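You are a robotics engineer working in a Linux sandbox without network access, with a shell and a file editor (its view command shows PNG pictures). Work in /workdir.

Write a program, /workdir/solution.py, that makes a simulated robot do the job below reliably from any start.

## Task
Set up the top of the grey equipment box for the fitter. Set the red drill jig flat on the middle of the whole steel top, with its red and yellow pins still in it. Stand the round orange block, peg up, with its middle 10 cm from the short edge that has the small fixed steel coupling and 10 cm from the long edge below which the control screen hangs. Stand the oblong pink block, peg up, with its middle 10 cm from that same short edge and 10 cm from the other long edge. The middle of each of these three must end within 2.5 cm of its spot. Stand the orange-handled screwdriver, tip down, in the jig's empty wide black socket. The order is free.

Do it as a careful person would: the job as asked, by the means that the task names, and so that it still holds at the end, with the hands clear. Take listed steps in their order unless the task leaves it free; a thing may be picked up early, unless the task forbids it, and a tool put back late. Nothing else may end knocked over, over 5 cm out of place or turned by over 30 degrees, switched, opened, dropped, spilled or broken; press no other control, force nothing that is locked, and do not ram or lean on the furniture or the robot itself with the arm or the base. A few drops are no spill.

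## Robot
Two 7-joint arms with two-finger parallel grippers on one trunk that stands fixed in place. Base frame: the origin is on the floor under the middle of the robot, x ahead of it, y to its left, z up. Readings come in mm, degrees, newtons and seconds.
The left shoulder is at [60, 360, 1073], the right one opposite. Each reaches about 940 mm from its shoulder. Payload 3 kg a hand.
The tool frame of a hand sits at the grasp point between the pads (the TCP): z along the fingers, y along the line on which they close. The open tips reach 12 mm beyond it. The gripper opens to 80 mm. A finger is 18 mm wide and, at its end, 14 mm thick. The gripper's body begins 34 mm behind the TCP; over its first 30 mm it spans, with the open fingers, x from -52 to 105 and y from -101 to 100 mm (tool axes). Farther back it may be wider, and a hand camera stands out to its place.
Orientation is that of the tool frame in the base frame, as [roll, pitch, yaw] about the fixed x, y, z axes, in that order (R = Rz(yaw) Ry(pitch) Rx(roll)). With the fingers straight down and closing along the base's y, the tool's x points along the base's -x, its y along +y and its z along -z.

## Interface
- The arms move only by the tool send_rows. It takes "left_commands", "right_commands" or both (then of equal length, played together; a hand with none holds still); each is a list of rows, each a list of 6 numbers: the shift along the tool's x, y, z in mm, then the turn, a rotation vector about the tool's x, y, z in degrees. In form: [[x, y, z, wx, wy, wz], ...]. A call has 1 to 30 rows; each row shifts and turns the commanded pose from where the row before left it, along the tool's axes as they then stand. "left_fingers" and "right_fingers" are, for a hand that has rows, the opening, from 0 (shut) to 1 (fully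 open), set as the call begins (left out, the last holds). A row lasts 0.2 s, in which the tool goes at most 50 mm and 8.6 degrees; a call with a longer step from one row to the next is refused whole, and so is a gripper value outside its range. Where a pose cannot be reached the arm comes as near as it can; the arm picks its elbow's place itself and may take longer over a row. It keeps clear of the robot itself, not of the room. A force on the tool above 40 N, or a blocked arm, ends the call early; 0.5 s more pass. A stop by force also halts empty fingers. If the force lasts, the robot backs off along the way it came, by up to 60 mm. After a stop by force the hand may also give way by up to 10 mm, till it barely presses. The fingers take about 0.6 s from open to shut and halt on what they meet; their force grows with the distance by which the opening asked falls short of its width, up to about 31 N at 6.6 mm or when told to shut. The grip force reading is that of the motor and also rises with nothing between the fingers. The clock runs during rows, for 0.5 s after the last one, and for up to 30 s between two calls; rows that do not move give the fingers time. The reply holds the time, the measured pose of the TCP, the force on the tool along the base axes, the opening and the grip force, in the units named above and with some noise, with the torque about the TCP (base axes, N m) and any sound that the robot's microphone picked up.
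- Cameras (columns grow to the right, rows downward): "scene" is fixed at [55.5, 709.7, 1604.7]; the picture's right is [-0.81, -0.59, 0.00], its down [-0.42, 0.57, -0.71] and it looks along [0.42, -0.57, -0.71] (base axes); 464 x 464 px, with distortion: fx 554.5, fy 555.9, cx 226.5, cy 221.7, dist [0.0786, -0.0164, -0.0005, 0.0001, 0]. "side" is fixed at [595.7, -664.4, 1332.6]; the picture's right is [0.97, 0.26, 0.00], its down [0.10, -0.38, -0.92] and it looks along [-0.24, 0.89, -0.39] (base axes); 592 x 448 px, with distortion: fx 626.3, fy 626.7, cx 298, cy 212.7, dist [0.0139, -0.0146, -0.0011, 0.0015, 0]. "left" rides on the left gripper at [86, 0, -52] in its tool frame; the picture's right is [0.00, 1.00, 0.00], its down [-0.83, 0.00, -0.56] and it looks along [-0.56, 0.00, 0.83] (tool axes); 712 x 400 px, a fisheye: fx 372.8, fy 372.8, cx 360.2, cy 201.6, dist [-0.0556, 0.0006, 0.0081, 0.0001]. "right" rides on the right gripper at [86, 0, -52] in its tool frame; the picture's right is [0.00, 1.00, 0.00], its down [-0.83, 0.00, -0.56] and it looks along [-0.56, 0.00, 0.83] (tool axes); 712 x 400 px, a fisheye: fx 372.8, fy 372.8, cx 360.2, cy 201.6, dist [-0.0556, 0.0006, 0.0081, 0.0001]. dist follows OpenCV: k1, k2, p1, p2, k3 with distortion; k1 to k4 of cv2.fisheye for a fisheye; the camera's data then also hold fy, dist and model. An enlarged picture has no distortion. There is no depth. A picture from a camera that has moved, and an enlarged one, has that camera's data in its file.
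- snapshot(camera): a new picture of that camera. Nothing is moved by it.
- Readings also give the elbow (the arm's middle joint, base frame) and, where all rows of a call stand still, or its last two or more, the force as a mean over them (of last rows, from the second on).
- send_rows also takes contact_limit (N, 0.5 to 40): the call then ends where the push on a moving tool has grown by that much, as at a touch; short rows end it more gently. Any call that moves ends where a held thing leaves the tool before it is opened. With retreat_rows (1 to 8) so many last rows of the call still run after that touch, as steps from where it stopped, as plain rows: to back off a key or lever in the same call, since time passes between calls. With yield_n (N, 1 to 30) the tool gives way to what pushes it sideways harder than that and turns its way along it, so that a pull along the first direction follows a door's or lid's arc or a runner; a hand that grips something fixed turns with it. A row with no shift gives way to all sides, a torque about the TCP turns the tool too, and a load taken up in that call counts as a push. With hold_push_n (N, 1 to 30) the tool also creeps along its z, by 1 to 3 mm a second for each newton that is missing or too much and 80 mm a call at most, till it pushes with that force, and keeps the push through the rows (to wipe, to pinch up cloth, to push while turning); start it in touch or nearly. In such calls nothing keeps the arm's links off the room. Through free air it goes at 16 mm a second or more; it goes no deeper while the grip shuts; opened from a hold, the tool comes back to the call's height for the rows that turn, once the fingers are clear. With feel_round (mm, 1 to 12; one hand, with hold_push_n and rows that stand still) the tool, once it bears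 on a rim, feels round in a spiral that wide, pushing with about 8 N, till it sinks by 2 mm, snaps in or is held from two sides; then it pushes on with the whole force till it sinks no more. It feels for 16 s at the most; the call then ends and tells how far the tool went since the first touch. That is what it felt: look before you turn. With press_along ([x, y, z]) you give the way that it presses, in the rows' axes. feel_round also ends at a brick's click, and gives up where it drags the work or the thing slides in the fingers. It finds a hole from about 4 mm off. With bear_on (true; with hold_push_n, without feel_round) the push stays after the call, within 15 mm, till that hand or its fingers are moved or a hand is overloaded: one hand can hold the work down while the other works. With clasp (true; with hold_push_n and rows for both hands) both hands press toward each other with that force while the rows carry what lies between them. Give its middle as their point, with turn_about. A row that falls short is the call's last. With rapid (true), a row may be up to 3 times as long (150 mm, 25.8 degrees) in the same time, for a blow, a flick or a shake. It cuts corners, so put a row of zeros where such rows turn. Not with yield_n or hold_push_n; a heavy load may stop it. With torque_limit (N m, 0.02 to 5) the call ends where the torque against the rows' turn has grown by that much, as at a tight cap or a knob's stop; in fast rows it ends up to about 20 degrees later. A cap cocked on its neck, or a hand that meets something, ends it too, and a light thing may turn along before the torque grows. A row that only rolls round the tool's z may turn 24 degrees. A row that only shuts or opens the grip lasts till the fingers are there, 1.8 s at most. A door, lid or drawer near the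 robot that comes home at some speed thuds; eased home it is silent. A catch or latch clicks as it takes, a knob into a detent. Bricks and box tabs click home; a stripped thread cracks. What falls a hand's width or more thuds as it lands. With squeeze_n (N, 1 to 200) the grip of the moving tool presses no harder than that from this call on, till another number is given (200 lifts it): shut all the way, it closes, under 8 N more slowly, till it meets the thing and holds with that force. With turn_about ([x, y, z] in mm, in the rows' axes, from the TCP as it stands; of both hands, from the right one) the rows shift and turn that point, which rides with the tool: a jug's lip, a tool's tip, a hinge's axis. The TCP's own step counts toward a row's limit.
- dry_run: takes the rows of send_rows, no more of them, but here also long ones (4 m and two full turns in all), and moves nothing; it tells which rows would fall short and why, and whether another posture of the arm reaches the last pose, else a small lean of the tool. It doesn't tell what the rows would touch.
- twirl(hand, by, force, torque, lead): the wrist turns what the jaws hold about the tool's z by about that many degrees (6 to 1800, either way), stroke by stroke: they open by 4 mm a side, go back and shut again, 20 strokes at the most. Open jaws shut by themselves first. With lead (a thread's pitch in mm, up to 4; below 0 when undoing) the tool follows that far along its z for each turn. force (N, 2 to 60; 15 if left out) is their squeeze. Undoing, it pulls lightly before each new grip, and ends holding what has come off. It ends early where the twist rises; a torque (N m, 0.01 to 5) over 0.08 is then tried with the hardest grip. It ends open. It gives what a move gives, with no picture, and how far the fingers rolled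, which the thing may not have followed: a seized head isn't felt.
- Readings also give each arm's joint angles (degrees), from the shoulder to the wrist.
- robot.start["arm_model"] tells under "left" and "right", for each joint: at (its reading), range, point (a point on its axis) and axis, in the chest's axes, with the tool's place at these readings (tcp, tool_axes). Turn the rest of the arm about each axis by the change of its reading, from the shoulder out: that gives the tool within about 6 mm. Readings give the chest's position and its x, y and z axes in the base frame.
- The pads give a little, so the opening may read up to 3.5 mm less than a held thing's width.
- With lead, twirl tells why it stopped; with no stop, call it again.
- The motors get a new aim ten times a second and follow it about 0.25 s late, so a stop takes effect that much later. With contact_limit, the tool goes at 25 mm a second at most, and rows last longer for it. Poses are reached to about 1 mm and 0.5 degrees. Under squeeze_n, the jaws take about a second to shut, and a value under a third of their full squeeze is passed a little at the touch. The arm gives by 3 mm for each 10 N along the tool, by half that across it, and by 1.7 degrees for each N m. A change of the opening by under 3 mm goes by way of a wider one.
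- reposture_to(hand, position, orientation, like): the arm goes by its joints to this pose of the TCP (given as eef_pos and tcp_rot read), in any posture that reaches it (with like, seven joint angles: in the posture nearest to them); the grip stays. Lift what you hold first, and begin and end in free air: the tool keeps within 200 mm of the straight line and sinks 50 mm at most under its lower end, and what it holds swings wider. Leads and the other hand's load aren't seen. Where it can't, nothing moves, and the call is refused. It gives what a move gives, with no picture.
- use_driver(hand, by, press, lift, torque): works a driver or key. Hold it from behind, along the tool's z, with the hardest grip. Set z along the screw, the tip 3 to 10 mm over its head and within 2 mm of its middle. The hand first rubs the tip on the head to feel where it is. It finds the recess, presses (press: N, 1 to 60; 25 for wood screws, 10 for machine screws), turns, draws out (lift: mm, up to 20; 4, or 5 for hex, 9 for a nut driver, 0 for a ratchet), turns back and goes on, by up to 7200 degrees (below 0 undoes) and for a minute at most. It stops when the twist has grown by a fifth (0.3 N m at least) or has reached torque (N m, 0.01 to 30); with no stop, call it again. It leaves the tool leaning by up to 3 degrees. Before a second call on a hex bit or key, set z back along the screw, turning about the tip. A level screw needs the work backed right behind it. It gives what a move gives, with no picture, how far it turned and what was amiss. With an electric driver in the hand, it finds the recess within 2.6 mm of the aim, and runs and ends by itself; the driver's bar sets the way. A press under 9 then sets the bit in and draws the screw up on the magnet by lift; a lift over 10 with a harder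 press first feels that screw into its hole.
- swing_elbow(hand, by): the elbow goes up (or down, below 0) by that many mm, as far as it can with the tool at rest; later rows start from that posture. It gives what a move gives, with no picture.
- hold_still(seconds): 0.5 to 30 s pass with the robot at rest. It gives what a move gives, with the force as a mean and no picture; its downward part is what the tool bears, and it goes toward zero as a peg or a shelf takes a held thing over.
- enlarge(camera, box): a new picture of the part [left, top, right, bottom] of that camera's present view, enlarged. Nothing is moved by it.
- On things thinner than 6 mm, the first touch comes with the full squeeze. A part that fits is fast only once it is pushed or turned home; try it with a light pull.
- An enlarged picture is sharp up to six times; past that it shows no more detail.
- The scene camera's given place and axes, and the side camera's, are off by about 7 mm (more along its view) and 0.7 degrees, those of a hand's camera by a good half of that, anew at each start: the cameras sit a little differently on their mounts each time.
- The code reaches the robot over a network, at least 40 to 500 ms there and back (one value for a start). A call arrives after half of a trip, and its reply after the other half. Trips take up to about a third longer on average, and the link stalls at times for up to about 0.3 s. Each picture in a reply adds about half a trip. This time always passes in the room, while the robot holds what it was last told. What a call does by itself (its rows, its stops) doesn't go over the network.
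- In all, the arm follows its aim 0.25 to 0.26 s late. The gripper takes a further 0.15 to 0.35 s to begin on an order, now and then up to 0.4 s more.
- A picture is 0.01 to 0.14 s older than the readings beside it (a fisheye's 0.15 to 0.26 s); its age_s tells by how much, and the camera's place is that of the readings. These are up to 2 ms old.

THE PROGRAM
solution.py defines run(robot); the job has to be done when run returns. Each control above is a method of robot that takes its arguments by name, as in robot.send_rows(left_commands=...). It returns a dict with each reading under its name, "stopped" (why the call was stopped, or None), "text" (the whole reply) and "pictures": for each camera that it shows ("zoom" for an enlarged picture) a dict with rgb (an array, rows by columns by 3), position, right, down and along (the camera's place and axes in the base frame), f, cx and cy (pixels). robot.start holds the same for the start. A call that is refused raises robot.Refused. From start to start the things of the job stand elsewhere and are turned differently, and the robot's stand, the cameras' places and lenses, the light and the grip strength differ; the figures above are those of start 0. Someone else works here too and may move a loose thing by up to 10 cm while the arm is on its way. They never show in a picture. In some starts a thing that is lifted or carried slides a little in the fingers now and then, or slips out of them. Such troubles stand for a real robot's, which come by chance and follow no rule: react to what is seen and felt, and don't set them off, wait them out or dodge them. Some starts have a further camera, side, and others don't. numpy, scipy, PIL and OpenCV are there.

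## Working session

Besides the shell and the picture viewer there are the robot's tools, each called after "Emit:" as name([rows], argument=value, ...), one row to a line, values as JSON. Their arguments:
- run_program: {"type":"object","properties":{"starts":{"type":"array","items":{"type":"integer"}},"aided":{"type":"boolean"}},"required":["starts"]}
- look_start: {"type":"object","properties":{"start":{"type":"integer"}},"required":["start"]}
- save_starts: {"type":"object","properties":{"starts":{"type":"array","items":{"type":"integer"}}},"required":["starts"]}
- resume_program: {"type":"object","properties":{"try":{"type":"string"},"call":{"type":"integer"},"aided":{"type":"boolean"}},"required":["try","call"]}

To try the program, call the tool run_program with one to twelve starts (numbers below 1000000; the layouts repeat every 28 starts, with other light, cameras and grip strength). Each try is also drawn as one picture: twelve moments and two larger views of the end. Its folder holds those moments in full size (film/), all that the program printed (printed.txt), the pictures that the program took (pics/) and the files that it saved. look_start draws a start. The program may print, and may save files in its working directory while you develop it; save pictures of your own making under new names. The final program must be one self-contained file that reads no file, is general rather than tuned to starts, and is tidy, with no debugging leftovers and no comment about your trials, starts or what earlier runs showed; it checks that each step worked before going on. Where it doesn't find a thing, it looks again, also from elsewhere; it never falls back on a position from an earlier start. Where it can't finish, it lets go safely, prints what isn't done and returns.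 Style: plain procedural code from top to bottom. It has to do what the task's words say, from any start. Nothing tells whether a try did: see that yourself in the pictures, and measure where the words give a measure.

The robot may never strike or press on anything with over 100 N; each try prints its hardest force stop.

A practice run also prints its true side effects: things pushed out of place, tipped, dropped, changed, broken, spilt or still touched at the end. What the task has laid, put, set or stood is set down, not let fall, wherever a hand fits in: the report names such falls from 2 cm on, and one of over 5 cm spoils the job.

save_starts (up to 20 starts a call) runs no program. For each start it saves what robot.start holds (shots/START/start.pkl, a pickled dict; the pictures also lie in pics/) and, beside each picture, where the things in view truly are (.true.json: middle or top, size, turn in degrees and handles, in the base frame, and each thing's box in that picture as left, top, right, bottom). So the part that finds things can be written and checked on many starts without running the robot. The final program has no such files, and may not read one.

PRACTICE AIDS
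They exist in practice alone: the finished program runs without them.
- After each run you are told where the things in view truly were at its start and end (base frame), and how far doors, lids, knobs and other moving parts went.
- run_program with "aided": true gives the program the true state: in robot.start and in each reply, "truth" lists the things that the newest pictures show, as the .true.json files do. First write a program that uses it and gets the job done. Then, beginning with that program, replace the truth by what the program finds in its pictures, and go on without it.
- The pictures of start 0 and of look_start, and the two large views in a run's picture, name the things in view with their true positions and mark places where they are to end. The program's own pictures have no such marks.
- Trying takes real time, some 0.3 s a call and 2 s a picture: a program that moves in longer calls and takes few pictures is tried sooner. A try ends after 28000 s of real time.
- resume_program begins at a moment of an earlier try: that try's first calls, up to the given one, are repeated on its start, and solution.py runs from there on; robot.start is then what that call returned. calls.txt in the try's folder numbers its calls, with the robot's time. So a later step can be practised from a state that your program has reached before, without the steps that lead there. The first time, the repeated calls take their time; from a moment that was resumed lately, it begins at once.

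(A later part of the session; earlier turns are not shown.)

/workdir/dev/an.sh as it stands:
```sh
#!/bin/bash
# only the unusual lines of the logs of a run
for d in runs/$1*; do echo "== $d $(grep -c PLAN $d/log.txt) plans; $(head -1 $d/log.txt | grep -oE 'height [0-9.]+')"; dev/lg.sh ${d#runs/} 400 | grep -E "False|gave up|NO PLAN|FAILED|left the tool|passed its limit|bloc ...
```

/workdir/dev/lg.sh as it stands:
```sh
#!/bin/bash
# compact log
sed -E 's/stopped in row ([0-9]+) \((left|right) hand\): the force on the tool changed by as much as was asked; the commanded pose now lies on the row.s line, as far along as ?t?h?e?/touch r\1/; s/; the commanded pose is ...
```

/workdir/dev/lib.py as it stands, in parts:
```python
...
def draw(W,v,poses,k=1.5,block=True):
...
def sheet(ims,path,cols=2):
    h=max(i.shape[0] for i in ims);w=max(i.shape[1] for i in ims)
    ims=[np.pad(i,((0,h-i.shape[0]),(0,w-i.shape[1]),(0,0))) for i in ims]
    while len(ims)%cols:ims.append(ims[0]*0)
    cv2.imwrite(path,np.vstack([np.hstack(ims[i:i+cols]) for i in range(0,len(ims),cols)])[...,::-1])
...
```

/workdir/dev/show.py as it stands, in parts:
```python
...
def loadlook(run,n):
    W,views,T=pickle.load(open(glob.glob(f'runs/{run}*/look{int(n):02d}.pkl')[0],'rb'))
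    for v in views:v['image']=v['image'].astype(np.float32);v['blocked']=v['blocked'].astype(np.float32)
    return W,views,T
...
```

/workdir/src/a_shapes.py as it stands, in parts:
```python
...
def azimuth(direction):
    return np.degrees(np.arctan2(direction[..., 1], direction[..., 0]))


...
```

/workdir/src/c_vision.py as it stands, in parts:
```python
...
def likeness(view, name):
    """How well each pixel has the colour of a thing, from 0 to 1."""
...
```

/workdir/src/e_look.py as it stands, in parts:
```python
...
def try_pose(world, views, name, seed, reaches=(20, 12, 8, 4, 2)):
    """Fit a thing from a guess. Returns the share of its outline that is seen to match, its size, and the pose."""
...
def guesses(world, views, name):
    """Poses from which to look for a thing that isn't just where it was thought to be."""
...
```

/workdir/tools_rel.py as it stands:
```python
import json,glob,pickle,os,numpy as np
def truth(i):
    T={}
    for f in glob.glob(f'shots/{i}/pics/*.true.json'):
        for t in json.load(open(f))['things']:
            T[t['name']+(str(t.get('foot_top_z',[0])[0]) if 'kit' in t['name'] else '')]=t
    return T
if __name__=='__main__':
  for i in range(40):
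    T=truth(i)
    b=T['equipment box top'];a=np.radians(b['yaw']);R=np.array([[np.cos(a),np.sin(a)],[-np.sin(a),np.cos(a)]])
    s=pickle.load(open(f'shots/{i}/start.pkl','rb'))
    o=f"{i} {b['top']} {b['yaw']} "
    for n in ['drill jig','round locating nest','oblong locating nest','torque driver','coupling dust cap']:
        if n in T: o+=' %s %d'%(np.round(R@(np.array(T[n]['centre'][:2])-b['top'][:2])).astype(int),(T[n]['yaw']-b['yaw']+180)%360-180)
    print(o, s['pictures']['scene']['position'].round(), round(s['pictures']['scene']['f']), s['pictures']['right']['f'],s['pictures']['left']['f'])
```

Emit:
run_program(starts=[112,116,120,121,125,126,135,138], aided=true)

```text
start 112: the program ran to its end; ended at 338 s after 178 calls; force stops 0; side effects: none; picture: runs/015_start112/film.png
truly, at the start (base frame, mm): drill jig middle [369.0, 110.0, 887.0], turned 180.0 degrees; equipment box top top [479.0, 210.0, 866.0], turned 180.0 degrees; round locating nest middle [653.0, -110.0, 907.0], turned 180.0 degrees; oblong locating nest middle [314.0, -115.0, 907.0], turned -179.0 degrees; torque driver middle [629.0, 160.0, 879.0], turned 180.0 degrees; jig's bush socket top [369.0, 45.0, 867.0], turned 180.0 degrees; sealed kit pack middle [488.0, -105.0, 906.0], turned -179.0 degrees; sealed kit pack middle [490.0, -105.0, 879.0], turned 180.0 degrees; coupling dust cap middle [484.0, 465.0, 909.0], turned 180.0 degrees; red locating pin middle [369.0, 175.0, 919.0], turned 180.0 degrees; yellow locating pin middle [369.0, 110.0, 911.0], turned 180.0 degrees; pendant power switch middle [723.0, 100.0, 795.0], turned to 90.0 degrees (shut 0.0, open 90.0)
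truly, at the end (base frame, mm): drill jig middle [481.0, 156.0, 887.0], turned 180.0 degrees; equipment box top top [479.0, 210.0, 866.0], turned 180.0 degrees; round locating nest middle [603.0, 400.0, 907.0], turned 179.0 degrees; oblong locating nest middle [353.0, 403.0, 907.0], turned 122.0 degrees; torque driver middle [479.0, 92.0, 951.0], turned -178.0 degrees; jig's bush socket top [481.0, 91.0, 867.0], turned 180.0 degrees; coupling dust cap middle [484.0, 465.0, 909.0], turned 180.0 degrees
truly, parts that move: pendant power switch turns from 0 (shut) to 90 (open) degrees: 90 at the start, 90 to 90 on the way, 90 at the end; pendant stop button slides from 0 (shut) to 5 (open) mm: 0 at the start, 0 to 0 on the way, 0 at the end; emergency stop button slides from 0 (shut) to 6 (open) mm: 0 at the start, 0 to 0 on the way, 0 at the end; antenna turns from 0 (shut) to 180 (open) degrees: 0 at the start, 0 to 0 on the way, 0 at the end
Done: all four things are in their places.

start 116: the program ran to its end; ended at 271 s after 165 calls; force stops 0; side effects: none; picture: runs/015_start116/film.png
truly, at the start (base frame, mm): drill jig middle [664.0, 394.0, 887.0], turned 0.0 degrees; equipment box top top [554.0, 294.0, 866.0], turned 0.0 degrees; round locating nest middle [380.0, 614.0, 907.0], turned 0.0 degrees; oblong locating nest middle [719.0, 619.0, 907.0], turned 1.0 degrees; torque driver middle [404.0, 344.0, 879.0], turned 0.0 degrees; jig's bush socket top [664.0, 459.0, 867.0], turned 0.0 degrees; sealed kit pack middle [545.0, 609.0, 906.0], turned 1.0 degrees; coupling dust cap middle [550.0, 39.0, 909.0], turned 0.0 degrees; sealed kit pack middle [543.0, 609.0, 879.0], turned 0.0 degrees; pendant power switch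 middle [311.0, 404.0, 795.0], turned to 90.0 degrees (shut 0.0, open 90.0); yellow locating pin middle [664.0, 394.0, 911.0], turned 0.0 degrees; red locating pin middle [664.0, 329.0, 919.0], turned 0.0 degrees
truly, at the end (base frame, mm): drill jig middle [555.0, 343.0, 887.0], turned 0.0 degrees; equipment box top top [554.0, 294.0, 866.0], turned 0.0 degrees; round locating nest middle [430.0, 99.0, 907.0], turned 0.0 degrees; oblong locating nest middle [681.0, 99.0, 907.0], turned 1.0 degrees; torque driver middle [555.0, 408.0, 951.0], turned 0.0 degrees; jig's bush socket top [555.0, 408.0, 867.0], turned 0.0 degrees; sealed kit pack middle [545.0, 609.0, 906.0], turned 1.0 degrees; sealed kit pack middle [543.0, 609.0, 879.0], turned 0.0 degrees
truly, parts that move: pendant power switch turns from 0 (shut) to 90 (open) degrees: 90 at the start, 90 to 90 on the way, 90 at the end; pendant stop button slides from 0 (shut) to 5 (open) mm: 0 at the start, 0 to 0 on the way, 0 at the end; emergency stop button slides from 0 (shut) to 6 (open) mm: 0 at the start, 0 to 0 on the way, 0 at the end; antenna turns from 0 (shut) to 180 (open) degrees: 0 at the start, 0 to 0 on the way, 0 at the end; blue reset button slides from 0 (shut) to 3 (open) mm: -0 at the start, -0 to -0 on the way, -0 at the end; equipment box isolator turns from 0 (shut) to 90 (open) degrees: 90 at the start, 90 to 90 on the way, 90 at the end; equipment box door turns from 0 (shut) to 110 (open) degrees: 0 at the start, 0 to 0 on the way, 0 at the end
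Done: all four things are in their places.

start 120: the program ran to its end; ended at 369 s after 251 calls; force stops 0; side effects: none; picture: runs/015_start120/film.png
truly, at the start (base frame, mm): drill jig middle [714.0, 297.0, 887.0], turned 0.0 degrees; equipment box top top [604.0, 197.0, 866.0], turned 0.0 degrees; round locating nest middle [430.0, 517.0, 907.0], turned 0.0 degrees; oblong locating nest middle [769.0, 522.0, 907.0], turned 1.0 degrees; torque driver middle [454.0, 247.0, 879.0], turned 0.0 degrees; jig's bush socket top [714.0, 362.0, 867.0], turned 0.0 degrees; coupling dust cap middle [600.0, -58.0, 909.0], turned 0.0 degrees; sealed kit pack middle [595.0, 512.0, 906.0], turned 1.0 degrees; sealed kit pack middle [593.0, 512.0, 879.0], turned 0.0 degrees; red locating pin middle [714.0, 232.0, 919.0], turned 0.0 degrees; pendant stop button middle [361.0, 127.0, 803.0], slid to 0.0 (shut 0.0, open 5.0); yellow locating pin middle [714.0, 297.0, 911.0], turned 0.0 degrees
truly, at the end (base frame, mm): drill jig middle [605.0, 252.0, 887.0], turned -1.0 degrees; equipment box top top [604.0, 197.0, 866.0], turned 0.0 degrees; round locating nest middle [480.0, 5.0, 907.0], turned 0.0 degrees; oblong locating nest middle [729.0, 6.0, 907.0], turned 1.0 degrees; torque driver middle [603.0, 318.0, 951.0], turned -40.0 degrees; jig's bush socket top [605.0, 317.0, 867.0], turned -1.0 degrees; sealed kit pack middle [595.0, 512.0, 906.0], turned 1.0 degrees; sealed kit pack middle [593.0, 512.0, 879.0], turned 0.0 degrees
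truly, parts that move: pendant stop button slides from 0 (shut) to 5 (open) mm: 0 at the start, 0 to 0 on the way, 0 at the end; pendant power switch turns from 0 (shut) to 90 (open) degrees: 90 at the start, 90 to 90 on the way, 90 at the end; emergency stop button slides from 0 (shut) to 6 (open) mm: 0 at the start, 0 to 0 on the way, -0 at the end; equipment box isolator turns from 0 (shut) to 90 (open) degrees: 90 at the start, 90 to 90 on the way, 90 at the end; antenna turns from 0 (shut) to 180 (open) degrees: 0 at the start, 0 to 0 on the way, 0 at the end; blue reset button slides from 0 (shut) to 3 (open) mm: -0 at the start, -0 to -0 on the way, -0 at the end; equipment box door turns from 0 (shut) to 110 (open) degrees: 0 at the start, 0 to 0 on the way, 0 at the end
Not done: the oblong block is not seen in its place.

start 121: the program ran to its end; ended at 279 s after 186 calls; force stops 0; side effects: none; picture: runs/015_start121/film.png
truly, at the start (base frame, mm): drill jig middle [714.0, 245.0, 887.0], turned 0.0 degrees; equipment box top top [604.0, 145.0, 866.0], turned 0.0 degrees; round locating nest middle [430.0, 465.0, 907.0], turned 0.0 degrees; oblong locating nest middle [769.0, 470.0, 907.0], turned 1.0 degrees; torque driver middle [454.0, 195.0, 879.0], turned 0.0 degrees; jig's bush socket top [714.0, 310.0, 867.0], turned 0.0 degrees; coupling dust cap middle [600.0, -110.0, 909.0], turned 0.0 degrees; sealed kit pack middle [595.0, 460.0, 906.0], turned 1.0 degrees; red locating pin middle [714.0, 180.0, 919.0], turned 0.0 degrees; sealed kit pack middle [593.0, 460.0, 879.0], turned 0.0 degrees; yellow locating pin middle [714.0, 245.0, 911.0], turned 0.0 degrees; pendant stop button middle [361.0, 75.0, 803.0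], slid to 0.0 (shut 0.0, open 5.0)
truly, at the end (base frame, mm): drill jig middle [603.0, 193.0, 887.0], turned 0.0 degrees; equipment box top top [604.0, 145.0, 866.0], turned 0.0 degrees; round locating nest middle [478.0, -50.0, 907.0], turned 1.0 degrees; oblong locating nest middle [727.0, -51.0, 907.0], turned 2.0 degrees; torque driver middle [602.0, 260.0, 951.0], turned 0.0 degrees; jig's bush socket top [603.0, 258.0, 867.0], turned 0.0 degrees; sealed kit pack middle [595.0, 460.0, 906.0], turned 1.0 degrees; sealed kit pack middle [593.0, 460.0, 879.0], turned 0.0 degrees
truly, parts that move: pendant stop button slides from 0 (shut) to 5 (open) mm: 0 at the start, 0 to 0 on the way, 0 at the end; pendant power switch turns from 0 (shut) to 90 (open) degrees: 90 at the start, 90 to 90 on the way, 90 at the end; equipment box isolator turns from 0 (shut) to 90 (open) degrees: 90 at the start, 90 to 90 on the way, 90 at the end; emergency stop button slides from 0 (shut) to 6 (open) mm: 0 at the start, 0 to 0 on the way, 0 at the end; antenna turns from 0 (shut) to 180 (open) degrees: 0 at the start, 0 to 0 on the way, 0 at the end; blue reset button slides from 0 (shut) to 3 (open) mm: -0 at the start, -0 to -0 on the way, -0 at the end; equipment box door turns from 0 (shut) to 110 (open) degrees: 0 at the start, 0 to 0 on the way, 0 at the end
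Done: all four things are in their places.

start 125: the program ran to its end; ended at 338 s after 241 calls; force stops 0; side effects: none; picture: runs/015_start125/film.png
truly, at the start (base frame, mm): drill jig middle [664.0, 186.0, 887.0], turned 0.0 degrees; equipment box top top [554.0, 86.0, 866.0], turned 0.0 degrees; round locating nest middle [380.0, 406.0, 907.0], turned 0.0 degrees; oblong locating nest middle [719.0, 411.0, 907.0], turned 1.0 degrees; torque driver middle [404.0, 136.0, 879.0], turned 0.0 degrees; jig's bush socket top [664.0, 251.0, 867.0], turned 0.0 degrees; sealed kit pack middle [545.0, 401.0, 906.0], turned 1.0 degrees; coupling dust cap middle [550.0, -169.0, 909.0], turned 0.0 degrees; sealed kit pack middle [543.0, 401.0, 879.0], turned 0.0 degrees; red locating pin middle [664.0, 121.0, 919.0], turned 0.0 degrees; yellow locating pin middle [664.0, 186.0, 911.0], turned 0.0 degrees; pendant stop button middle [311.0, 16.0, 803.0], slid to 0.0 (shut 0.0, open 5.0)
truly, at the end (base frame, mm): drill jig middle [552.0, 138.0, 887.0], turned 0.0 degrees; equipment box top top [554.0, 86.0, 866.0], turned 0.0 degrees; round locating nest middle [429.0, -105.0, 907.0], turned 0.0 degrees; oblong locating nest middle [680.0, -106.0, 907.0], turned 1.0 degrees; torque driver middle [548.0, 204.0, 951.0], turned -40.0 degrees; jig's bush socket top [552.0, 203.0, 867.0], turned 0.0 degrees; sealed kit pack middle [545.0, 401.0, 906.0], turned 1.0 degrees; coupling dust cap middle [550.0, -169.0, 909.0], turned 0.0 degrees; sealed kit pack middle [543.0, 401.0, 879.0], turned 0.0 degrees
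truly, parts that move: pendant stop button slides from 0 (shut) to 5 (open) mm: 0 at the start, 0 to 0 on the way, 0 at the end; pendant power switch turns from 0 (shut) to 90 (open) degrees: 90 at the start, 90 to 90 on the way, 90 at the end; antenna turns from 0 (shut) to 180 (open) degrees: 0 at the start, 0 to 0 on the way, 0 at the end; emergency stop button slides from 0 (shut) to 6 (open) mm: 0 at the start, 0 to 0 on the way, 0 at the end; blue reset button slides from 0 (shut) to 3 (open) mm: -0 at the start, -0 to -0 on the way, -0 at the end
Done: all four things are in their places.

start 126: the program ran to its end; ended at 270 s after 163 calls; force stops 0; side effects: none; picture: runs/015_start126/film.png
truly, at the start (base frame, mm): drill jig middle [649.0, 140.0, 887.0], turned 0.0 degrees; equipment box top top [539.0, 40.0, 866.0], turned 0.0 degrees; round locating nest middle [365.0, 360.0, 907.0], turned 0.0 degrees; oblong locating nest middle [704.0, 365.0, 907.0], turned 1.0 degrees; torque driver middle [389.0, 90.0, 879.0], turned 0.0 degrees; jig's bush socket top [649.0, 205.0, 867.0], turned 0.0 degrees; sealed kit pack middle [530.0, 355.0, 906.0], turned 1.0 degrees; coupling dust cap middle [535.0, -215.0, 909.0], turned 0.0 degrees; sealed kit pack middle [528.0, 355.0, 879.0], turned 0.0 degrees; yellow locating pin middle [649.0, 140.0, 911.0], turned 0.0 degrees; red locating pin middle [649.0, 75.0, 919.0], turned 0.0 degrees; pendant power switch middle [296.0, 150.0, 795.0], turned to 90.0 degrees (shut 0.0, open 90.0)
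truly, at the end (base frame, mm): drill jig middle [538.0, 89.0, 887.0], turned 0.0 degrees; equipment box top top [539.0, 40.0, 866.0], turned 0.0 degrees; round locating nest middle [414.0, -154.0, 907.0], turned 0.0 degrees; oblong locating nest middle [665.0, -153.0, 907.0], turned 1.0 degrees; torque driver middle [538.0, 154.0, 951.0], turned 90.0 degrees; jig's bush socket top [538.0, 154.0, 867.0], turned 0.0 degrees; coupling dust cap middle [535.0, -215.0, 909.0], turned 0.0 degrees; sealed kit pack middle [530.0, 355.0, 906.0], turned 1.0 degrees; sealed kit pack middle [528.0, 355.0, 879.0], turned 0.0 degrees
truly, parts that move: pendant power switch turns from 0 (shut) to 90 (open) degrees: 90 at the start, 90 to 90 on the way, 90 at the end; pendant stop button slides from 0 (shut) to 5 (open) mm: 0 at the start, 0 to 0 on the way, 0 at the end; antenna turns from 0 (shut) to 180 (open) degrees: 0 at the start, 0 to 0 on the way, 0 at the end; equipment box isolator turns from 0 (shut) to 90 (open) degrees: 90 at the start, 90 to 90 on the way, 90 at the end; equipment box door turns from 0 (shut) to 110 (open) degrees: 0 at the start, 0 to 0 on the way, 0 at the end; emergency stop button slides from 0 (shut) to 6 (open) mm: 0 at the start, 0 to 0 on the way, 0 at the end; blue reset button slides from 0 (shut) to 3 (open) mm: -0 at the start, -0 to -0 on the way, -0 at the end
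Done: all four things are in their places.

start 135: the program ran to its end; ended at 449 s after 258 calls; force stops 0; side effects: none; picture: runs/015_start135/film.png
truly, at the start (base frame, mm): drill jig middle [862.0, 140.0, 887.0], turned 0.0 degrees; equipment box top top [752.0, 40.0, 866.0], turned 0.0 degrees; round locating nest middle [578.0, 360.0, 907.0], turned 0.0 degrees; oblong locating nest middle [917.0, 365.0, 907.0], turned 1.0 degrees; torque driver middle [602.0, 90.0, 879.0], turned 0.0 degrees; jig's bush socket top [862.0, 205.0, 867.0], turned 0.0 degrees; coupling dust cap middle [748.0, -215.0, 909.0], turned 0.0 degrees; sealed kit pack middle [743.0, 355.0, 906.0], turned 1.0 degrees; pendant stop button middle [509.0, -30.0, 803.0], slid to 0.0 (shut 0.0, open 5.0); sealed kit pack middle [741.0, 355.0, 879.0], turned 0.0 degrees; red locating pin middle [862.0, 75.0, 919.0], turned 0.0 degrees; pendant power switch middle [509.0, 150.0, 795.0], turned to 90.0 degrees (shut 0.0, open 90.0); yellow locating pin middle [862.0, 140.0, 911.0], turned 0.0 degrees
truly, at the end (base frame, mm): drill jig middle [753.0, 90.0, 887.0], turned -2.0 degrees; equipment box top top [752.0, 40.0, 866.0], turned 0.0 degrees; round locating nest middle [627.0, -156.0, 907.0], turned 0.0 degrees; oblong locating nest middle [877.0, -154.0, 907.0], turned 1.0 degrees; torque driver middle [752.0, 143.0, 949.0], turned 5.0 degrees; jig's bush socket top [756.0, 155.0, 867.0], turned -2.0 degrees
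truly, parts that move: pendant stop button slides from 0 (shut) to 5 (open) mm: 0 at the start, 0 to 0 on the way, 0 at the end; pendant power switch turns from 0 (shut) to 90 (open) degrees: 90 at the start, 90 to 90 on the way, 90 at the end; equipment box isolator turns from 0 (shut) to 90 (open) degrees: 90 at the start, 90 to 90 on the way, 90 at the end; antenna turns from 0 (shut) to 180 (open) degrees: 0 at the start, 0 to 0 on the way, 0 at the end; emergency stop button slides from 0 (shut) to 6 (open) mm: 0 at the start, 0 to 0 on the way, 0 at the end; equipment box door turns from 0 (shut) to 110 (open) degrees: 0 at the start, 0 to 0 on the way, 0 at the end
Not done: the oblong block is not seen in its place.

start 138: the program ran to its end; ended at 325 s after 196 calls; force stops 0; side effects: none; picture: runs/015_start138/film.png
truly, at the start (base frame, mm): drill jig middle [664.0, 78.0, 887.0], turned 0.0 degrees; equipment box top top [554.0, -22.0, 866.0], turned 0.0 degrees; round locating nest middle [380.0, 298.0, 907.0], turned 0.0 degrees; oblong locating nest middle [719.0, 303.0, 907.0], turned 1.0 degrees; torque driver middle [404.0, 28.0, 879.0], turned 0.0 degrees; jig's bush socket top [664.0, 143.0, 867.0], turned 0.0 degrees; sealed kit pack middle [545.0, 293.0, 906.0], turned 1.0 degrees; sealed kit pack middle [543.0, 293.0, 879.0], turned 0.0 degrees; red locating pin middle [664.0, 13.0, 919.0], turned 0.0 degrees; coupling dust cap middle [550.0, -277.0, 909.0], turned 0.0 degrees; yellow locating pin middle [664.0, 78.0, 911.0], turned 0.0 degrees; pendant power switch middle [311.0, 88.0, 795.0], turned to 90.0 degrees (shut 0.0, open 90.0)
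truly, at the end (base frame, mm): drill jig middle [557.0, 31.0, 887.0], turned -6.0 degrees; equipment box top top [554.0, -22.0, 866.0], turned 0.0 degrees; round locating nest middle [428.0, -216.0, 907.0], turned 1.0 degrees; oblong locating nest middle [679.0, -216.0, 907.0], turned 91.0 degrees; torque driver middle [559.0, 97.0, 951.0], turned -40.0 degrees; jig's bush socket top [563.0, 96.0, 867.0], turned -6.0 degrees; coupling dust cap middle [550.0, -277.0, 909.0], turned 0.0 degrees; sealed kit pack middle [545.0, 293.0, 906.0], turned 1.0 degrees; sealed kit pack middle [543.0, 293.0, 879.0], turned 0.0 degrees
truly, parts that move: pendant power switch turns from 0 (shut) to 90 (open) degrees: 90 at the start, 90 to 90 on the way, 90 at the end; pendant stop button slides from 0 (shut) to 5 (open) mm: 0 at the start, 0 to 0 on the way, 0 at the end; emergency stop button slides from 0 (shut) to 6 (open) mm: 0 at the start, 0 to 0 on the way, 0 at the end; equipment box isolator turns from 0 (shut) to 90 (open) degrees: 90 at the start, 90 to 90 on the way, 90 at the end; equipment box door turns from 0 (shut) to 110 (open) degrees: 0 at the start, 0 to 0 on the way, 0 at the end; antenna turns from 0 (shut) to 180 (open) degrees: 0 at the start, 0 to 0 on the way, 0 at the end; blue reset button slides from 0 (shut) to 3 (open) mm: -0 at the start, -0 to -0 on the way, -0 at the end
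Done: all four things are in their places.
```

```bash
cd /workdir; grep -c "no side" runs/015*/log.txt; dev/an.sh 015 170; grep -h gripcheck runs/015*/log.txt | sed -E 's/ +/ /g' | cut -c1-150
```

```text
runs/015_start112/log.txt:1
runs/015_start116/log.txt:0
runs/015_start120/log.txt:1
runs/015_start121/log.txt:1
runs/015_start125/log.txt:1
runs/015_start126/log.txt:1
runs/015_start135/log.txt:1
runs/015_start138/log.txt:1
== runs/015_start112 6 plans; 
[252s/317] pick gave up
[256s/326] pick gave up
== runs/015_start116 4 plans; height 866.2
== runs/015_start120 7 plans; 
[184s/282] reach False [-0.1 0.8 -93.7] [-0.2 -0.3 -0. ]
[184s/282] pick gave up
[196s/298] pick gave up
[288s/436] look 27 ['oblong'] False jig:0.92/148 oblong:0.03/192>0.16/158 round:0.75/30 driver:0.81/47 packs:0.77/34
[288s/436] pick gave up
[302s/453] look 30 oblong None jig:0.96/257 oblong:0.12/191>0.24/193 round:0.91/100 driver:0.83/77 packs:0.86/96
[320s/472] look 33 oblong None jig:0.95/307 oblong:0.18/158>0.50/136 round:0.86/59 driver:0.92/217 packs:0.86/230
[340s/495] look 36 oblong None jig:0.97/311 oblong:0.10/213>0.14/91 round:0.67/20 driver:0.93/215 packs:0.90/129
[360s/515] look 39 oblong None jig:0.93/310 oblong:0.19/140>0.38/150 round:0.73/56 driver:0.83/210 packs:0.87/180
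[366s/523] look 40 ('round', 'jig', 'oblong', 'driver') False jig:0.94/175 oblong:0.19/91>0.25/101 round:0.85/71 driver:0.83/135 packs:0.80/233
== runs/015_start121 4 plans; 
== runs/015_start125 5 plans; 
[226s/310] seat False
[234s/324] seat False
[243s/339] seat False
[252s/357] seat False
== runs/015_start126 4 plans; 
== runs/015_start135 6 plans; 
[356s/517] NO PLAN (['oblong'],)
[362s/528] look 28 ('round', 'jig', 'oblong', 'driver') False jig:0.93/165 oblong:0.04/85>0.26/78 round:0.77/71>0.77/71 driver:0.77/120>0.85/120 packs:0.90/143
[380s/547] look 31 oblong None jig:0.93/150 oblong:0.01/169>0.26/154 round:0.89/105 driver:0.79/66 packs:0.88/82
[398s/566] look 34 oblong None jig:0.95/263 oblong:0.01/82>0.31/149 round:0.85/55 driver:0.92/208 packs:0.78/224
[418s/593] look 37 oblong None jig:0.96/241 oblong:0.01/146>0.18/92 round:0.67/20 driver:0.83/78 packs:0.86/60
[441s/616] look 40 oblong None jig:0.96/298 oblong:0.01/101>0.33/130 round:0.77/54 driver:0.91/208 packs:0.85/192
== runs/015_start138 4 plans; 
[103s/148] gripcheck 11 round [0. 0. 0.] [-0. -0. -0.] ['0.59/76'] round [-0.1 1.1]
[155s/208] gripcheck 14 jig [-0. -0.3 0. ] [ 0. -0. 0.1] ['0.87/279'] jig [-0. -1.2]
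[198s/255] gripcheck 17 oblong [0. 0. 0.] [-0. -0. 0.] ['0.83/55'] oblong [ 0.2 -0.5]
[94s/182] gripcheck 11 round [-0.3 -0.1 0. ] [ 0. 0. -1.8] ['0.89/80'] round [0.1 0.4]
[136s/234] gripcheck 14 jig [0.2 0.4 0. ] [-0. 0. 0.2] ['0.91/264'] jig [2. 1.]
[172s/279] gripcheck 17 oblong [0. 0. 0.] [ 0. -0. -0.] ['0.79/58'] oblong [1.8 0.9]
[84s/153] gripcheck 11 round [0. 0. 0.] [-0. -0. -0.] ['0.89/77'] round [-1.2 -0.1]
[121s/202] gripcheck 14 jig [-0.4 -0.5 0. ] [ 0. -0. 0.1] ['0.92/262'] jig [-0.6 -0.8]
[150s/238] gripcheck 17 oblong [0. 0. 0.] [ 0. -0. -0.] ['0.79/57'] oblong [ 0. -0.6]
[92s/138] gripcheck 11 round [0. 0. 0.] [-0. -0. 0.] ['0.78/68'] round [ 1.4 -0.1]
[131s/183] gripcheck 14 jig [ 0.8 -0.8 0. ] [ 0. -0. -0.1] ['0.93/272'] jig [ 1.1 -0.1]
[165s/221] gripcheck 17 oblong [0. 0. 0.] [ 0. 0. -0.] ['0.82/50'] oblong [1. 1.1]
[91s/141] gripcheck 11 round [0. 0. 0.] [ 0. -0. 0.] ['0.85/70'] round [ 0.5 -0.7]
[129s/184] gripcheck 14 jig [-0.4 -0.1 0. ] [-0. -0. 0.1] ['0.91/271'] jig [-1.5 0.3]
[160s/220] gripcheck 17 oblong [0. 0. 0.] [-0. 0. -0.] ['0.85/55'] oblong [-1.7 0.5]
[97s/154] gripcheck 11 round [0. 0. 0.] [-0. 0. 0.] ['0.84/67'] round [-0.4 -0.3]
[139s/208] gripcheck 14 jig [-1. 1. 0.] [ 0. 0. -0.4] ['0.88/268'] jig [0.1 2.4]
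[175s/253] gripcheck 17 oblong [0. 0. 0.] [ 0. -0. 0.] ['0.72/50'] oblong [0.3 0.5]
[98s/176] gripcheck 11 round [0. 0. 0.] [ 0. 0. -0.] ['0.85/63'] round [ 0.2 -0.7]
[142s/230] gripcheck 14 jig [0. 0. 0.] [-0. 0. 0.] ['0.76/40'] jig [-0.5 -1.6]
[184s/283] gripcheck 17 oblong [0. 0. 0.] [-0. 0. -0.] ['0.67/35'] oblong [ 0.8 -1.4]
[240s/355] gripcheck 20 oblong [0. 0. 0.] [-0. -0. -0.] ['0.60/71'] oblong [-0.1 -1.3]
[105s/152] gripcheck 11 round [0. 0. 0.] [-0. 0. -0.] ['0.81/76'] round [-0.5 -0.1]
[152s/205] gripcheck 14 jig [-0.4 0.4 0. ] [ 0. -0. 0.2] ['0.91/256'] jig [-0.4 0.2]
[187s/243] gripcheck 17 oblong [0. 0. 0.] [-0. 0. -0.] ['0.69/77'] oblong [-0.3 -0.8]
```

```bash
cd /workdir; dev/lg.sh 015_start120 250 | sed -n '17,40p' | cut -c1-260; echo; dev/lg.sh 015_start135 250 | sed -n '17,42p'| cut -c1-260; cat dev/show.py; sed -n '30,80p' dev/lib.py
```

```text
[128s/211] stop left touch r12 [604.4 249.2 909.7] [-0.8, 0.6, -9.0] [0.11, -0.03, 0.04] 26.7
[129s/213] fingers left 50.7 -> 50.6 0.0 [0.1, -0.4, 0.1]
[132s/218] look 15 ['jig'] True jig:0.97/350 oblong:0.50/10 round:0.85/56 driver:0.91/131 packs:0.60/15 | jig [-0.1 -0.7] oblong [0.3 -0.1] round [-0.6 0.5] driver [0. -0. -0.4] packs [2.2 0. ]
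[132s/218] PLAN oblong left h1 t0 at[769.3 521.9 913.9] c15 lift9 turn-0 to[728.3 5.6]
[139s/226] look 16 ['oblong'] True jig:0.84/57 oblong:0.81/158 round:0.73/27 driver:0.75/41 packs:0.79/37 | jig [-0.1 -0.7] oblong [-0.1 0.3] round [-0.6 0.5] driver [0. -0. -0.4] packs [2.2 0. ]
[148s/233] reach True [0.5 -0.7 -0.5] [0. -0.1 0. ]
[149s/235] fingers left 0 -> 69.6 44.1 [-0.2, -0.5, 1.7]
[150s/238] gripcheck 17 oblong [0. 0. 0.] [0. -0. -0.] ['0.79/57'] oblong [0. -0.6]
[161s/255] stop left touch r8 [729.4 5.9 914.5] [0.2, 0.2, -1.2] [-0.04, -0.05, 0.02] 69.6
[162s/256] fingers left 80.0 -> 79.9 0.1 [-0.5, -0.7, -0.3]
[166s/261] look 18 ['oblong'] True jig:0.87/79 oblong:0.93/192 round:0.72/26 driver:0.76/40 packs:0.77/37 | jig [-0.1 -0.7] oblong [-0.2 -0.2] round [-0.6 0.5] driver [0. -0. -0.4] packs [2.2 0. ]
[166s/265] plan_stand 22
[166s/265] PLAN driver left h-90 t-20 at[454.1 223.7 883.7] c22 az-90 lev20 camDN
[176s/276] look 19 ['driver'] True jig:0.92/248 oblong:0.77/33 round:0.74/28 driver:0.92/224 packs:0.55/12 | jig [-0.2 -0.4] oblong [-0.2 -0.2] round [-0.6 0.5] driver [-0.2 0.1 -0.4] packs [2.2 0. ]
[182s/281] stop left touch r3 [453.8 223.3 906.5] [0.0, 0.1, 0.5] [-0.03, 0.01, -0.04] 44.0
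[184s/282] reach False [-0.1 0.8 -93.7] [-0.2 -0.3 -0. ]
[184s/282] pick gave up
[184s/286] plan_stand 25
[184s/286] PLAN driver right h90 t27 at[453.8 223.4 883.5] c25 az20 lev27 camUP
[196s/298] look 20 ['driver'] True jig:0.90/220 oblong:0.73/27 round:0.00/0 driver:0.04/224>0.93/169 packs:0.76/169 | jig [-0.9 0. ] oblong [-0.2 -0.2] round [-0.6 0.5] driver [-0.3 -0.5 -0.4] packs [2.3 -0.4]
[196s/298] pick gave up
[196s/301] plan_stand 24
[196s/301] PLAN driver left h-91 t-27 at[413.5 174.8 883.5] c24 az-131 lev27 camDN
[209s/314] look 21 ['driver'] True jig:0.94/210 oblong:0.77/33 round:0.73/27 driver:0.94/223 packs:0.62/16 | jig [-0.3 -0.5] oblong [-0.2 -0.2] round [-0.6 0.5] driver [-0.2 -0.3 -0.4] packs [2.3 -0.4]

[150s/244] fingers left 50.5 -> 50.5 0.1 [0.2, 0.1, 0.1]
[154s/251] look 15 ['jig'] True jig:0.96/281 oblong:0.23/3 round:0.85/82 driver:0.82/82 packs:0.50/12 | jig [-0.1 -2. ] oblong [1.7 -1.2] round [0.3 -3.1] driver [2. -1.4 0.4] packs [3.9 -0.3]
[154s/256] PLAN oblong left h1 t20 at[917.5 363.8 918.5] c91 lift68 turn0 to[717.5 -76.2]
[168s/267] look 16 ['oblong'] True jig:0.82/55 oblong:0.92/148 round:0.66/31 driver:0.76/45 packs:0.76/31 | jig [-0.1 -2. ] oblong [0.9 -1.4] round [0.3 -3.1] driver [2. -1.4 0.4] packs [3.9 -0.3]
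[181s/277] reach True [0.1 0.4 -2.4] [-0.1 0.2 0.2]
[183s/280] fingers left 0 -> 70.0 25.2 [-0.1, 0.3, -0.4]
[184s/283] gripcheck 17 oblong [0. 0. 0.] [-0. 0. -0.] ['0.67/35'] oblong [0.8 -1.4]
[205s/313] stop left touch r7 [717.5 -75.1 919.4] [0.0, -0.3, -2.3] [0.0, -0.02, 0.03] 70.0
[206s/315] fingers left 80.0 -> 80.0 0.1 [0.3, 0.1, 0.6]
[210s/323] look 18 ['oblong'] True jig:0.91/123 oblong:0.70/168>0.70/168 round:0.71/32 driver:0.69/45 packs:0.00/10 | jig [-0.1 -1.5] oblong [-0. -1.3] round [0.3 -3.1] driver [2. -1.4 0.4] packs [1.9 -0.3]
[210s/323] PLAN oblong right h0 t20 at[716.9 -76.3 914.5] c29 lift21 turn-0 to[876.1 -156.1]
[225s/338] look 19 ['oblong'] True jig:0.93/179 oblong:0.74/173>0.74/173 round:0.77/64 driver:0.76/49 packs:0.75/55 | jig [-0.2 -1.5] oblong [-0.2 -1.3] round [0.3 -3.1] driver [2. -1.4 0.4] packs [1.9 -0.3]
[237s/349] reach True [0.1 0.5 0.2] [0.1 0.2 0. ]
[239s/351] fingers right 0 -> 70.1 24.7 [0.6, 0.7, 0.1]
[240s/355] gripcheck 20 oblong [0. 0. 0.] [-0. -0. -0.] ['0.60/71'] oblong [-0.1 -1.3]
[250s/369] stop right touch r15 [876.4 -153.8 913.8] [-0.1, 0.0, -1.6] [-0.01, -0.01, 0.01] 70.1
[251s/371] fingers right 80.0 -> 80.2 0.0 [-0.5, -0.8, -0.8]
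[255s/377] look 21 ['oblong'] True jig:0.83/66 oblong:0.91/175 round:0.50/20 driver:0.76/49 packs:0.75/55 | jig [-0.2 -1.5] oblong [0.4 -1.3] round [0.3 -3.1] driver [2. -1.4 0.4] packs [3.9 -0.3]
[255s/380] plan_stand 18
[255s/380] PLAN driver left h-91 t-20 at[603.6 65.3 884.5] c18 az-91 lev20 camDN
[269s/395] look 22 ['driver'] True jig:0.95/242 oblong:0.78/36 round:0.69/32 driver:0.94/242 packs:0.00/0 | jig [0.6 -1.6] oblong [0.4 -1.3] round [0.3 -3.1] driver [0.5 -1.2 0.4] packs [3.9 -0.3]
[283s/405] reach True [0.6 0.8 -0.6] [0.2 0.1 -0. ]
[285s/407] fingers left 0 -> 29.3 25.4 [-0.1, -0.5, 0.6]
[287s/410] look 23 ['driver'] True jig:0.00/0 oblong:0.00/0 round:0.00/0 driver:0.80/71 packs:0.00/0 | jig [0.6 -1.6] oblong [0.4 -1.3] round [0.3 -3.1] driver [0.3 -1.4 0.4] packs [1.9 -0.3]
[287s/411] plan_stand 10
[294s/426] look 24 ['driver'] True jig:0.92/219 oblong:0.35/39>0.72/48 round:0.77/81 driver:0.82/310 packs:0.52/11 | jig [0.3 -0.5] oblong [-42. 51.5] round [0.5 -0.3] driver [0.4 -1.9 2.8] tilt90 packs [3.9 -0.3]
exec(open('dev/lib.py').read())
def loadlook(run,n):
    W,views,T=pickle.load(open(glob.glob(f'runs/{run}*/look{int(n):02d}.pkl')[0],'rb'))
    for v in views:v['image']=v['image'].astype(np.float32);v['blocked']=v['blocked'].astype(np.float32)
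    return W,views,T
if __name__=='__main__':
    ims=[]
    for a in sys.argv[2:]:
        W,views,T=loadlook(sys.argv[1],a.split(':')[0])
        for n in FACES:update(W,views,n,n=='driver')
        for i,v in enumerate(views):
            if ':' not in a or str(i) in a.split(':')[1]:ims.append(draw(W,v,W['poses'],min(800/v['image'].shape[1],520/v['image'].shape[0])))
    sheet(ims,'v/a.png')
                    fr=lambda c:np.r_[np.c_[c['right'],c['down'],c['along'],c['position']],[[0,0,0,1]]]
                    W['reading']=st;T=fr(p['pic'])@np.linalg.inv(fr(st['pictures'][h]))@tool_pose(W,h)
                r[h+'_joint angles']=q;r[h+'_eef_pos']=T[:3,3];r[h+'_tcp_rot']=Rotation.from_matrix(T[:3,:3]).as_euler('xyz',degrees=True)
        W['reading']=r;views.append(make_view(W,p['cam'],p['pic']))
    return (views,W,*true_poses(P[0]['read']['truth']))
def loadstart(s):
    st=pickle.load(open(f'/workdir/shots/{s}/start.pkl','rb'));W=blank(st)
    return ([make_view(W,c,p) for c,p in st['pictures'].items()],W,*true_poses(truth(s).values()))
def draw(W,v,poses,k=1.5,block=True):
    im=v['image'].copy()
    if block: im[v['blocked']<9e3]*=[.7,1,.7]
    im=cv2.resize(im.astype(np.uint8),None,fx=k,fy=k,interpolation=cv2.INTER_CUBIC)
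    for n in poses:
        for e in find_edges(W,v,poses,n,2):
            p=(project(W,v,e[:3])+.5)*k-.5
            cv2.circle(im,tuple(int(x) for x in p),1,(0,255,0) if e[8]>.2 and abs(e[6])<1.2+1/e[7] else (0,0,255),-1)
    if 'top' in W:
        o=outline(450,688,40);o=np.vstack([np.linspace(a,b,max(2,int(np.linalg.norm(a-b)/15))) for a,b in zip(o,np.roll(o,1,0))])
        for p in (project(W,v,placed(W['top'],np.insert(o,2,0,axis=1)))+.5)*k-.5:cv2.circle(im,tuple(int(x) for x in p),1,(255,0,255),-1)
    return im
def sheet(ims,path,cols=2):
    h=max(i.shape[0] for i in ims);w=max(i.shape[1] for i in ims)
    ims=[np.pad(i,((0,h-i.shape[0]),(0,w-i.shape[1]),(0,0))) for i in ims]
    while len(ims)%cols:ims.append(ims[0]*0)
    cv2.imwrite(path,np.vstack([np.hstack(ims[i:i+cols]) for i in range(0,len(ims),cols)])[...,::-1])
def err(a,b,sym=360):
    d=(a-b)[:3,3];y=(azimuth(a[:3,1])-azimuth(b[:3,1])+sym/2)%sym-sym/2
    return f'{np.linalg.norm(d[:2]):.1f}/{y:.1f}'
```

```bash
cd /workdir; export OMP_NUM_THREADS=1 OPENBLAS_NUM_THREADS=1; dev/lg.sh 015_start120 250 | sed -n '41,56p' | cut -c1-230; cat > dev/t8.py <<'E'
exec(open('dev/show.py').read().split("if __name__")[0])
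ims=[]
for run,n in [('015_start135',28),('015_start120',27)]:
    W,V,T=loadlook(run,n)
    print(T['oblong'],W['poses']['oblong'][:3,3],W['unsure'])
    for s in guesses(W,V,'oblong'):
        r=try_pose(W,V,'oblong',s);print(s[:3,3],azimuth(s[:3,0]).round(),round(r[0],2),r[1],r[2][:3,3])
    for v in V:
        if v['camera']=='left' or v['camera']=='right':
            ims.append(draw(W,v,W['poses'],1)); ims.append(np.uint8(np.repeat(likeness(v,'oblong')[...,None],3,2)*255))
sheet(ims,'v/a.png')
E
python dev/t8.py
```

```text
[218s/322] reach True [-0.3 -1.3 -1. ] [0.2 -0. -0. ]
[220s/324] fingers left 0 -> 29.6 44.0 [-0.1, -0.1, -1.2]
[221s/327] look 22 ['driver'] True jig:0.00/0 oblong:0.00/0 round:0.00/0 driver:0.90/94 packs:0.00/0 | jig [-0.3 -0.5] oblong [-0.2 -0.2] round [-0.6 0.5] driver [0.3 -0.2 -0.4] packs [0.3 -0.4]
[221s/327] plan_stand 12
[227s/341] look 23 ['driver'] True jig:0.88/72 oblong:0.00/0 round:0.91/107 driver:0.86/307 packs:0.00/0 | jig [-0.3 -0.5] oblong [-0.2 -0.2] round [-1. 1.9] driver [-1.4 -1.5 1.9] tilt90 packs [2.3 -0.4]
[227s/341] tip [-190.2 -141.7 60.7] 0.3820927719387683
[227s/342] plan_stand 6
[233s/353] look 24 ['driver'] True jig:0.90/206 oblong:0.43/34>0.76/52 round:0.53/24 driver:0.81/308 packs:0.60/76 | jig [0.5 4.3] oblong [-2.9 67.6] round [-1. 1.9] driver [-1.4 -2. 2.1] tilt90 packs [2.3 -0.4]
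[233s/353] tip [-1.5 -6.9 59.9] 0.3168632051810901
[245s/367] stop left touch r4 [610.3 325.6 981.3] [0.3, -0.2, -0.1] [-0.02, -0.02, -0.01] 29.6
[246s/377] look 25 ['driver'] True jig:0.80/383 oblong:0.78/49 round:0.66/19 driver:0.79/222>0.87/205 packs:0.57/87>0.57/87 | jig [-0.4 -0.8] oblong [-2.9 67.6] round [-1. 1.9] driver [-0.5 -0.4 1.1] tilt91 packs [3.6 0.2]
[246s/377] tip [-2. -3.2 8.5] 6.773493404691702
[251s/384] stop left touch r5 [612.3 326.4 981. ] [-0.2, -0.2, -0.2] [0.0, -0.04, -0.01] 29.6
[252s/393] look 26 ['driver'] True jig:0.85/386 oblong:0.80/50 round:0.64/18 driver:0.85/204 packs:0.41/84>0.41/84 | jig [-1.2 -1.7] oblong [-2.9 67.6] round [-1. 1.9] driver [-1.2 -0.4 1.1] tilt91 packs [3.6 0.2]
[252s/393] tip [1.4 -1.9 8.6] 7.198377439063104
[259s/401] stop left touch r4 [612.5 329.3 981.3] [-0.3, -3.1, -0.1] [-0.14, 0.03, 0.01] 29.6
{'name': 'oblong locating nest', 'centre': [877.0, -154.0, 907.0], 'size': [115.0, 70.0, 83.0], 'yaw': 1.0, 'tilt': 0, 'foot_top_z': [866.0, 949.0]} [ 919.25 -240.15  866.38] set()
[884.25 -85.15 866.38] 0.0 0.26 78 [890.99 -89.58 866.38]
[884.25 -80.15 866.38] 30.0 0.16 84 [895.99 -65.71 866.38]
[879.25 -75.15 866.38] 60.0 0.2 77 [873.28 -71.75 866.38]
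[874.25 -70.15 866.38] 90.0 0.17 78 [871.9  -71.67 866.38]
[854.25 -75.15 866.38] 120.0 0.18 77 [863.68 -66.31 866.38]
[ 889.25 -100.15  866.38] 150.0 0.26 78 [890.87 -89.27 866.38]
{'name': 'oblong locating nest', 'centre': [729.0, 6.0, 907.0], 'size': [115.0, 70.0, 83.0], 'yaw': 1.0, 'tilt': 0, 'foot_top_z': [866.0, 949.0]} [726.1   73.57 865.59] set()
[686.1  -66.43 865.59] 24.0 0.12 114 [678.95 -80.66 865.59]
[676.1  -41.43 865.59] 54.0 0.16 158 [687.87 -14.24 865.59]
[671.1  -61.43 865.59] 84.0 0.08 121 [668.09 -78.07 865.59]
[671.1  -61.43 865.59] 114.0 0.16 106 [676.95 -63.35 865.59]
[696.1  -36.43 865.59] 144.0 0.15 122 [699.58 -36.28 865.59]
[691.1  -56.43 865.59] 174.0 0.1 127 [694.88 -63.41 865.59]
```

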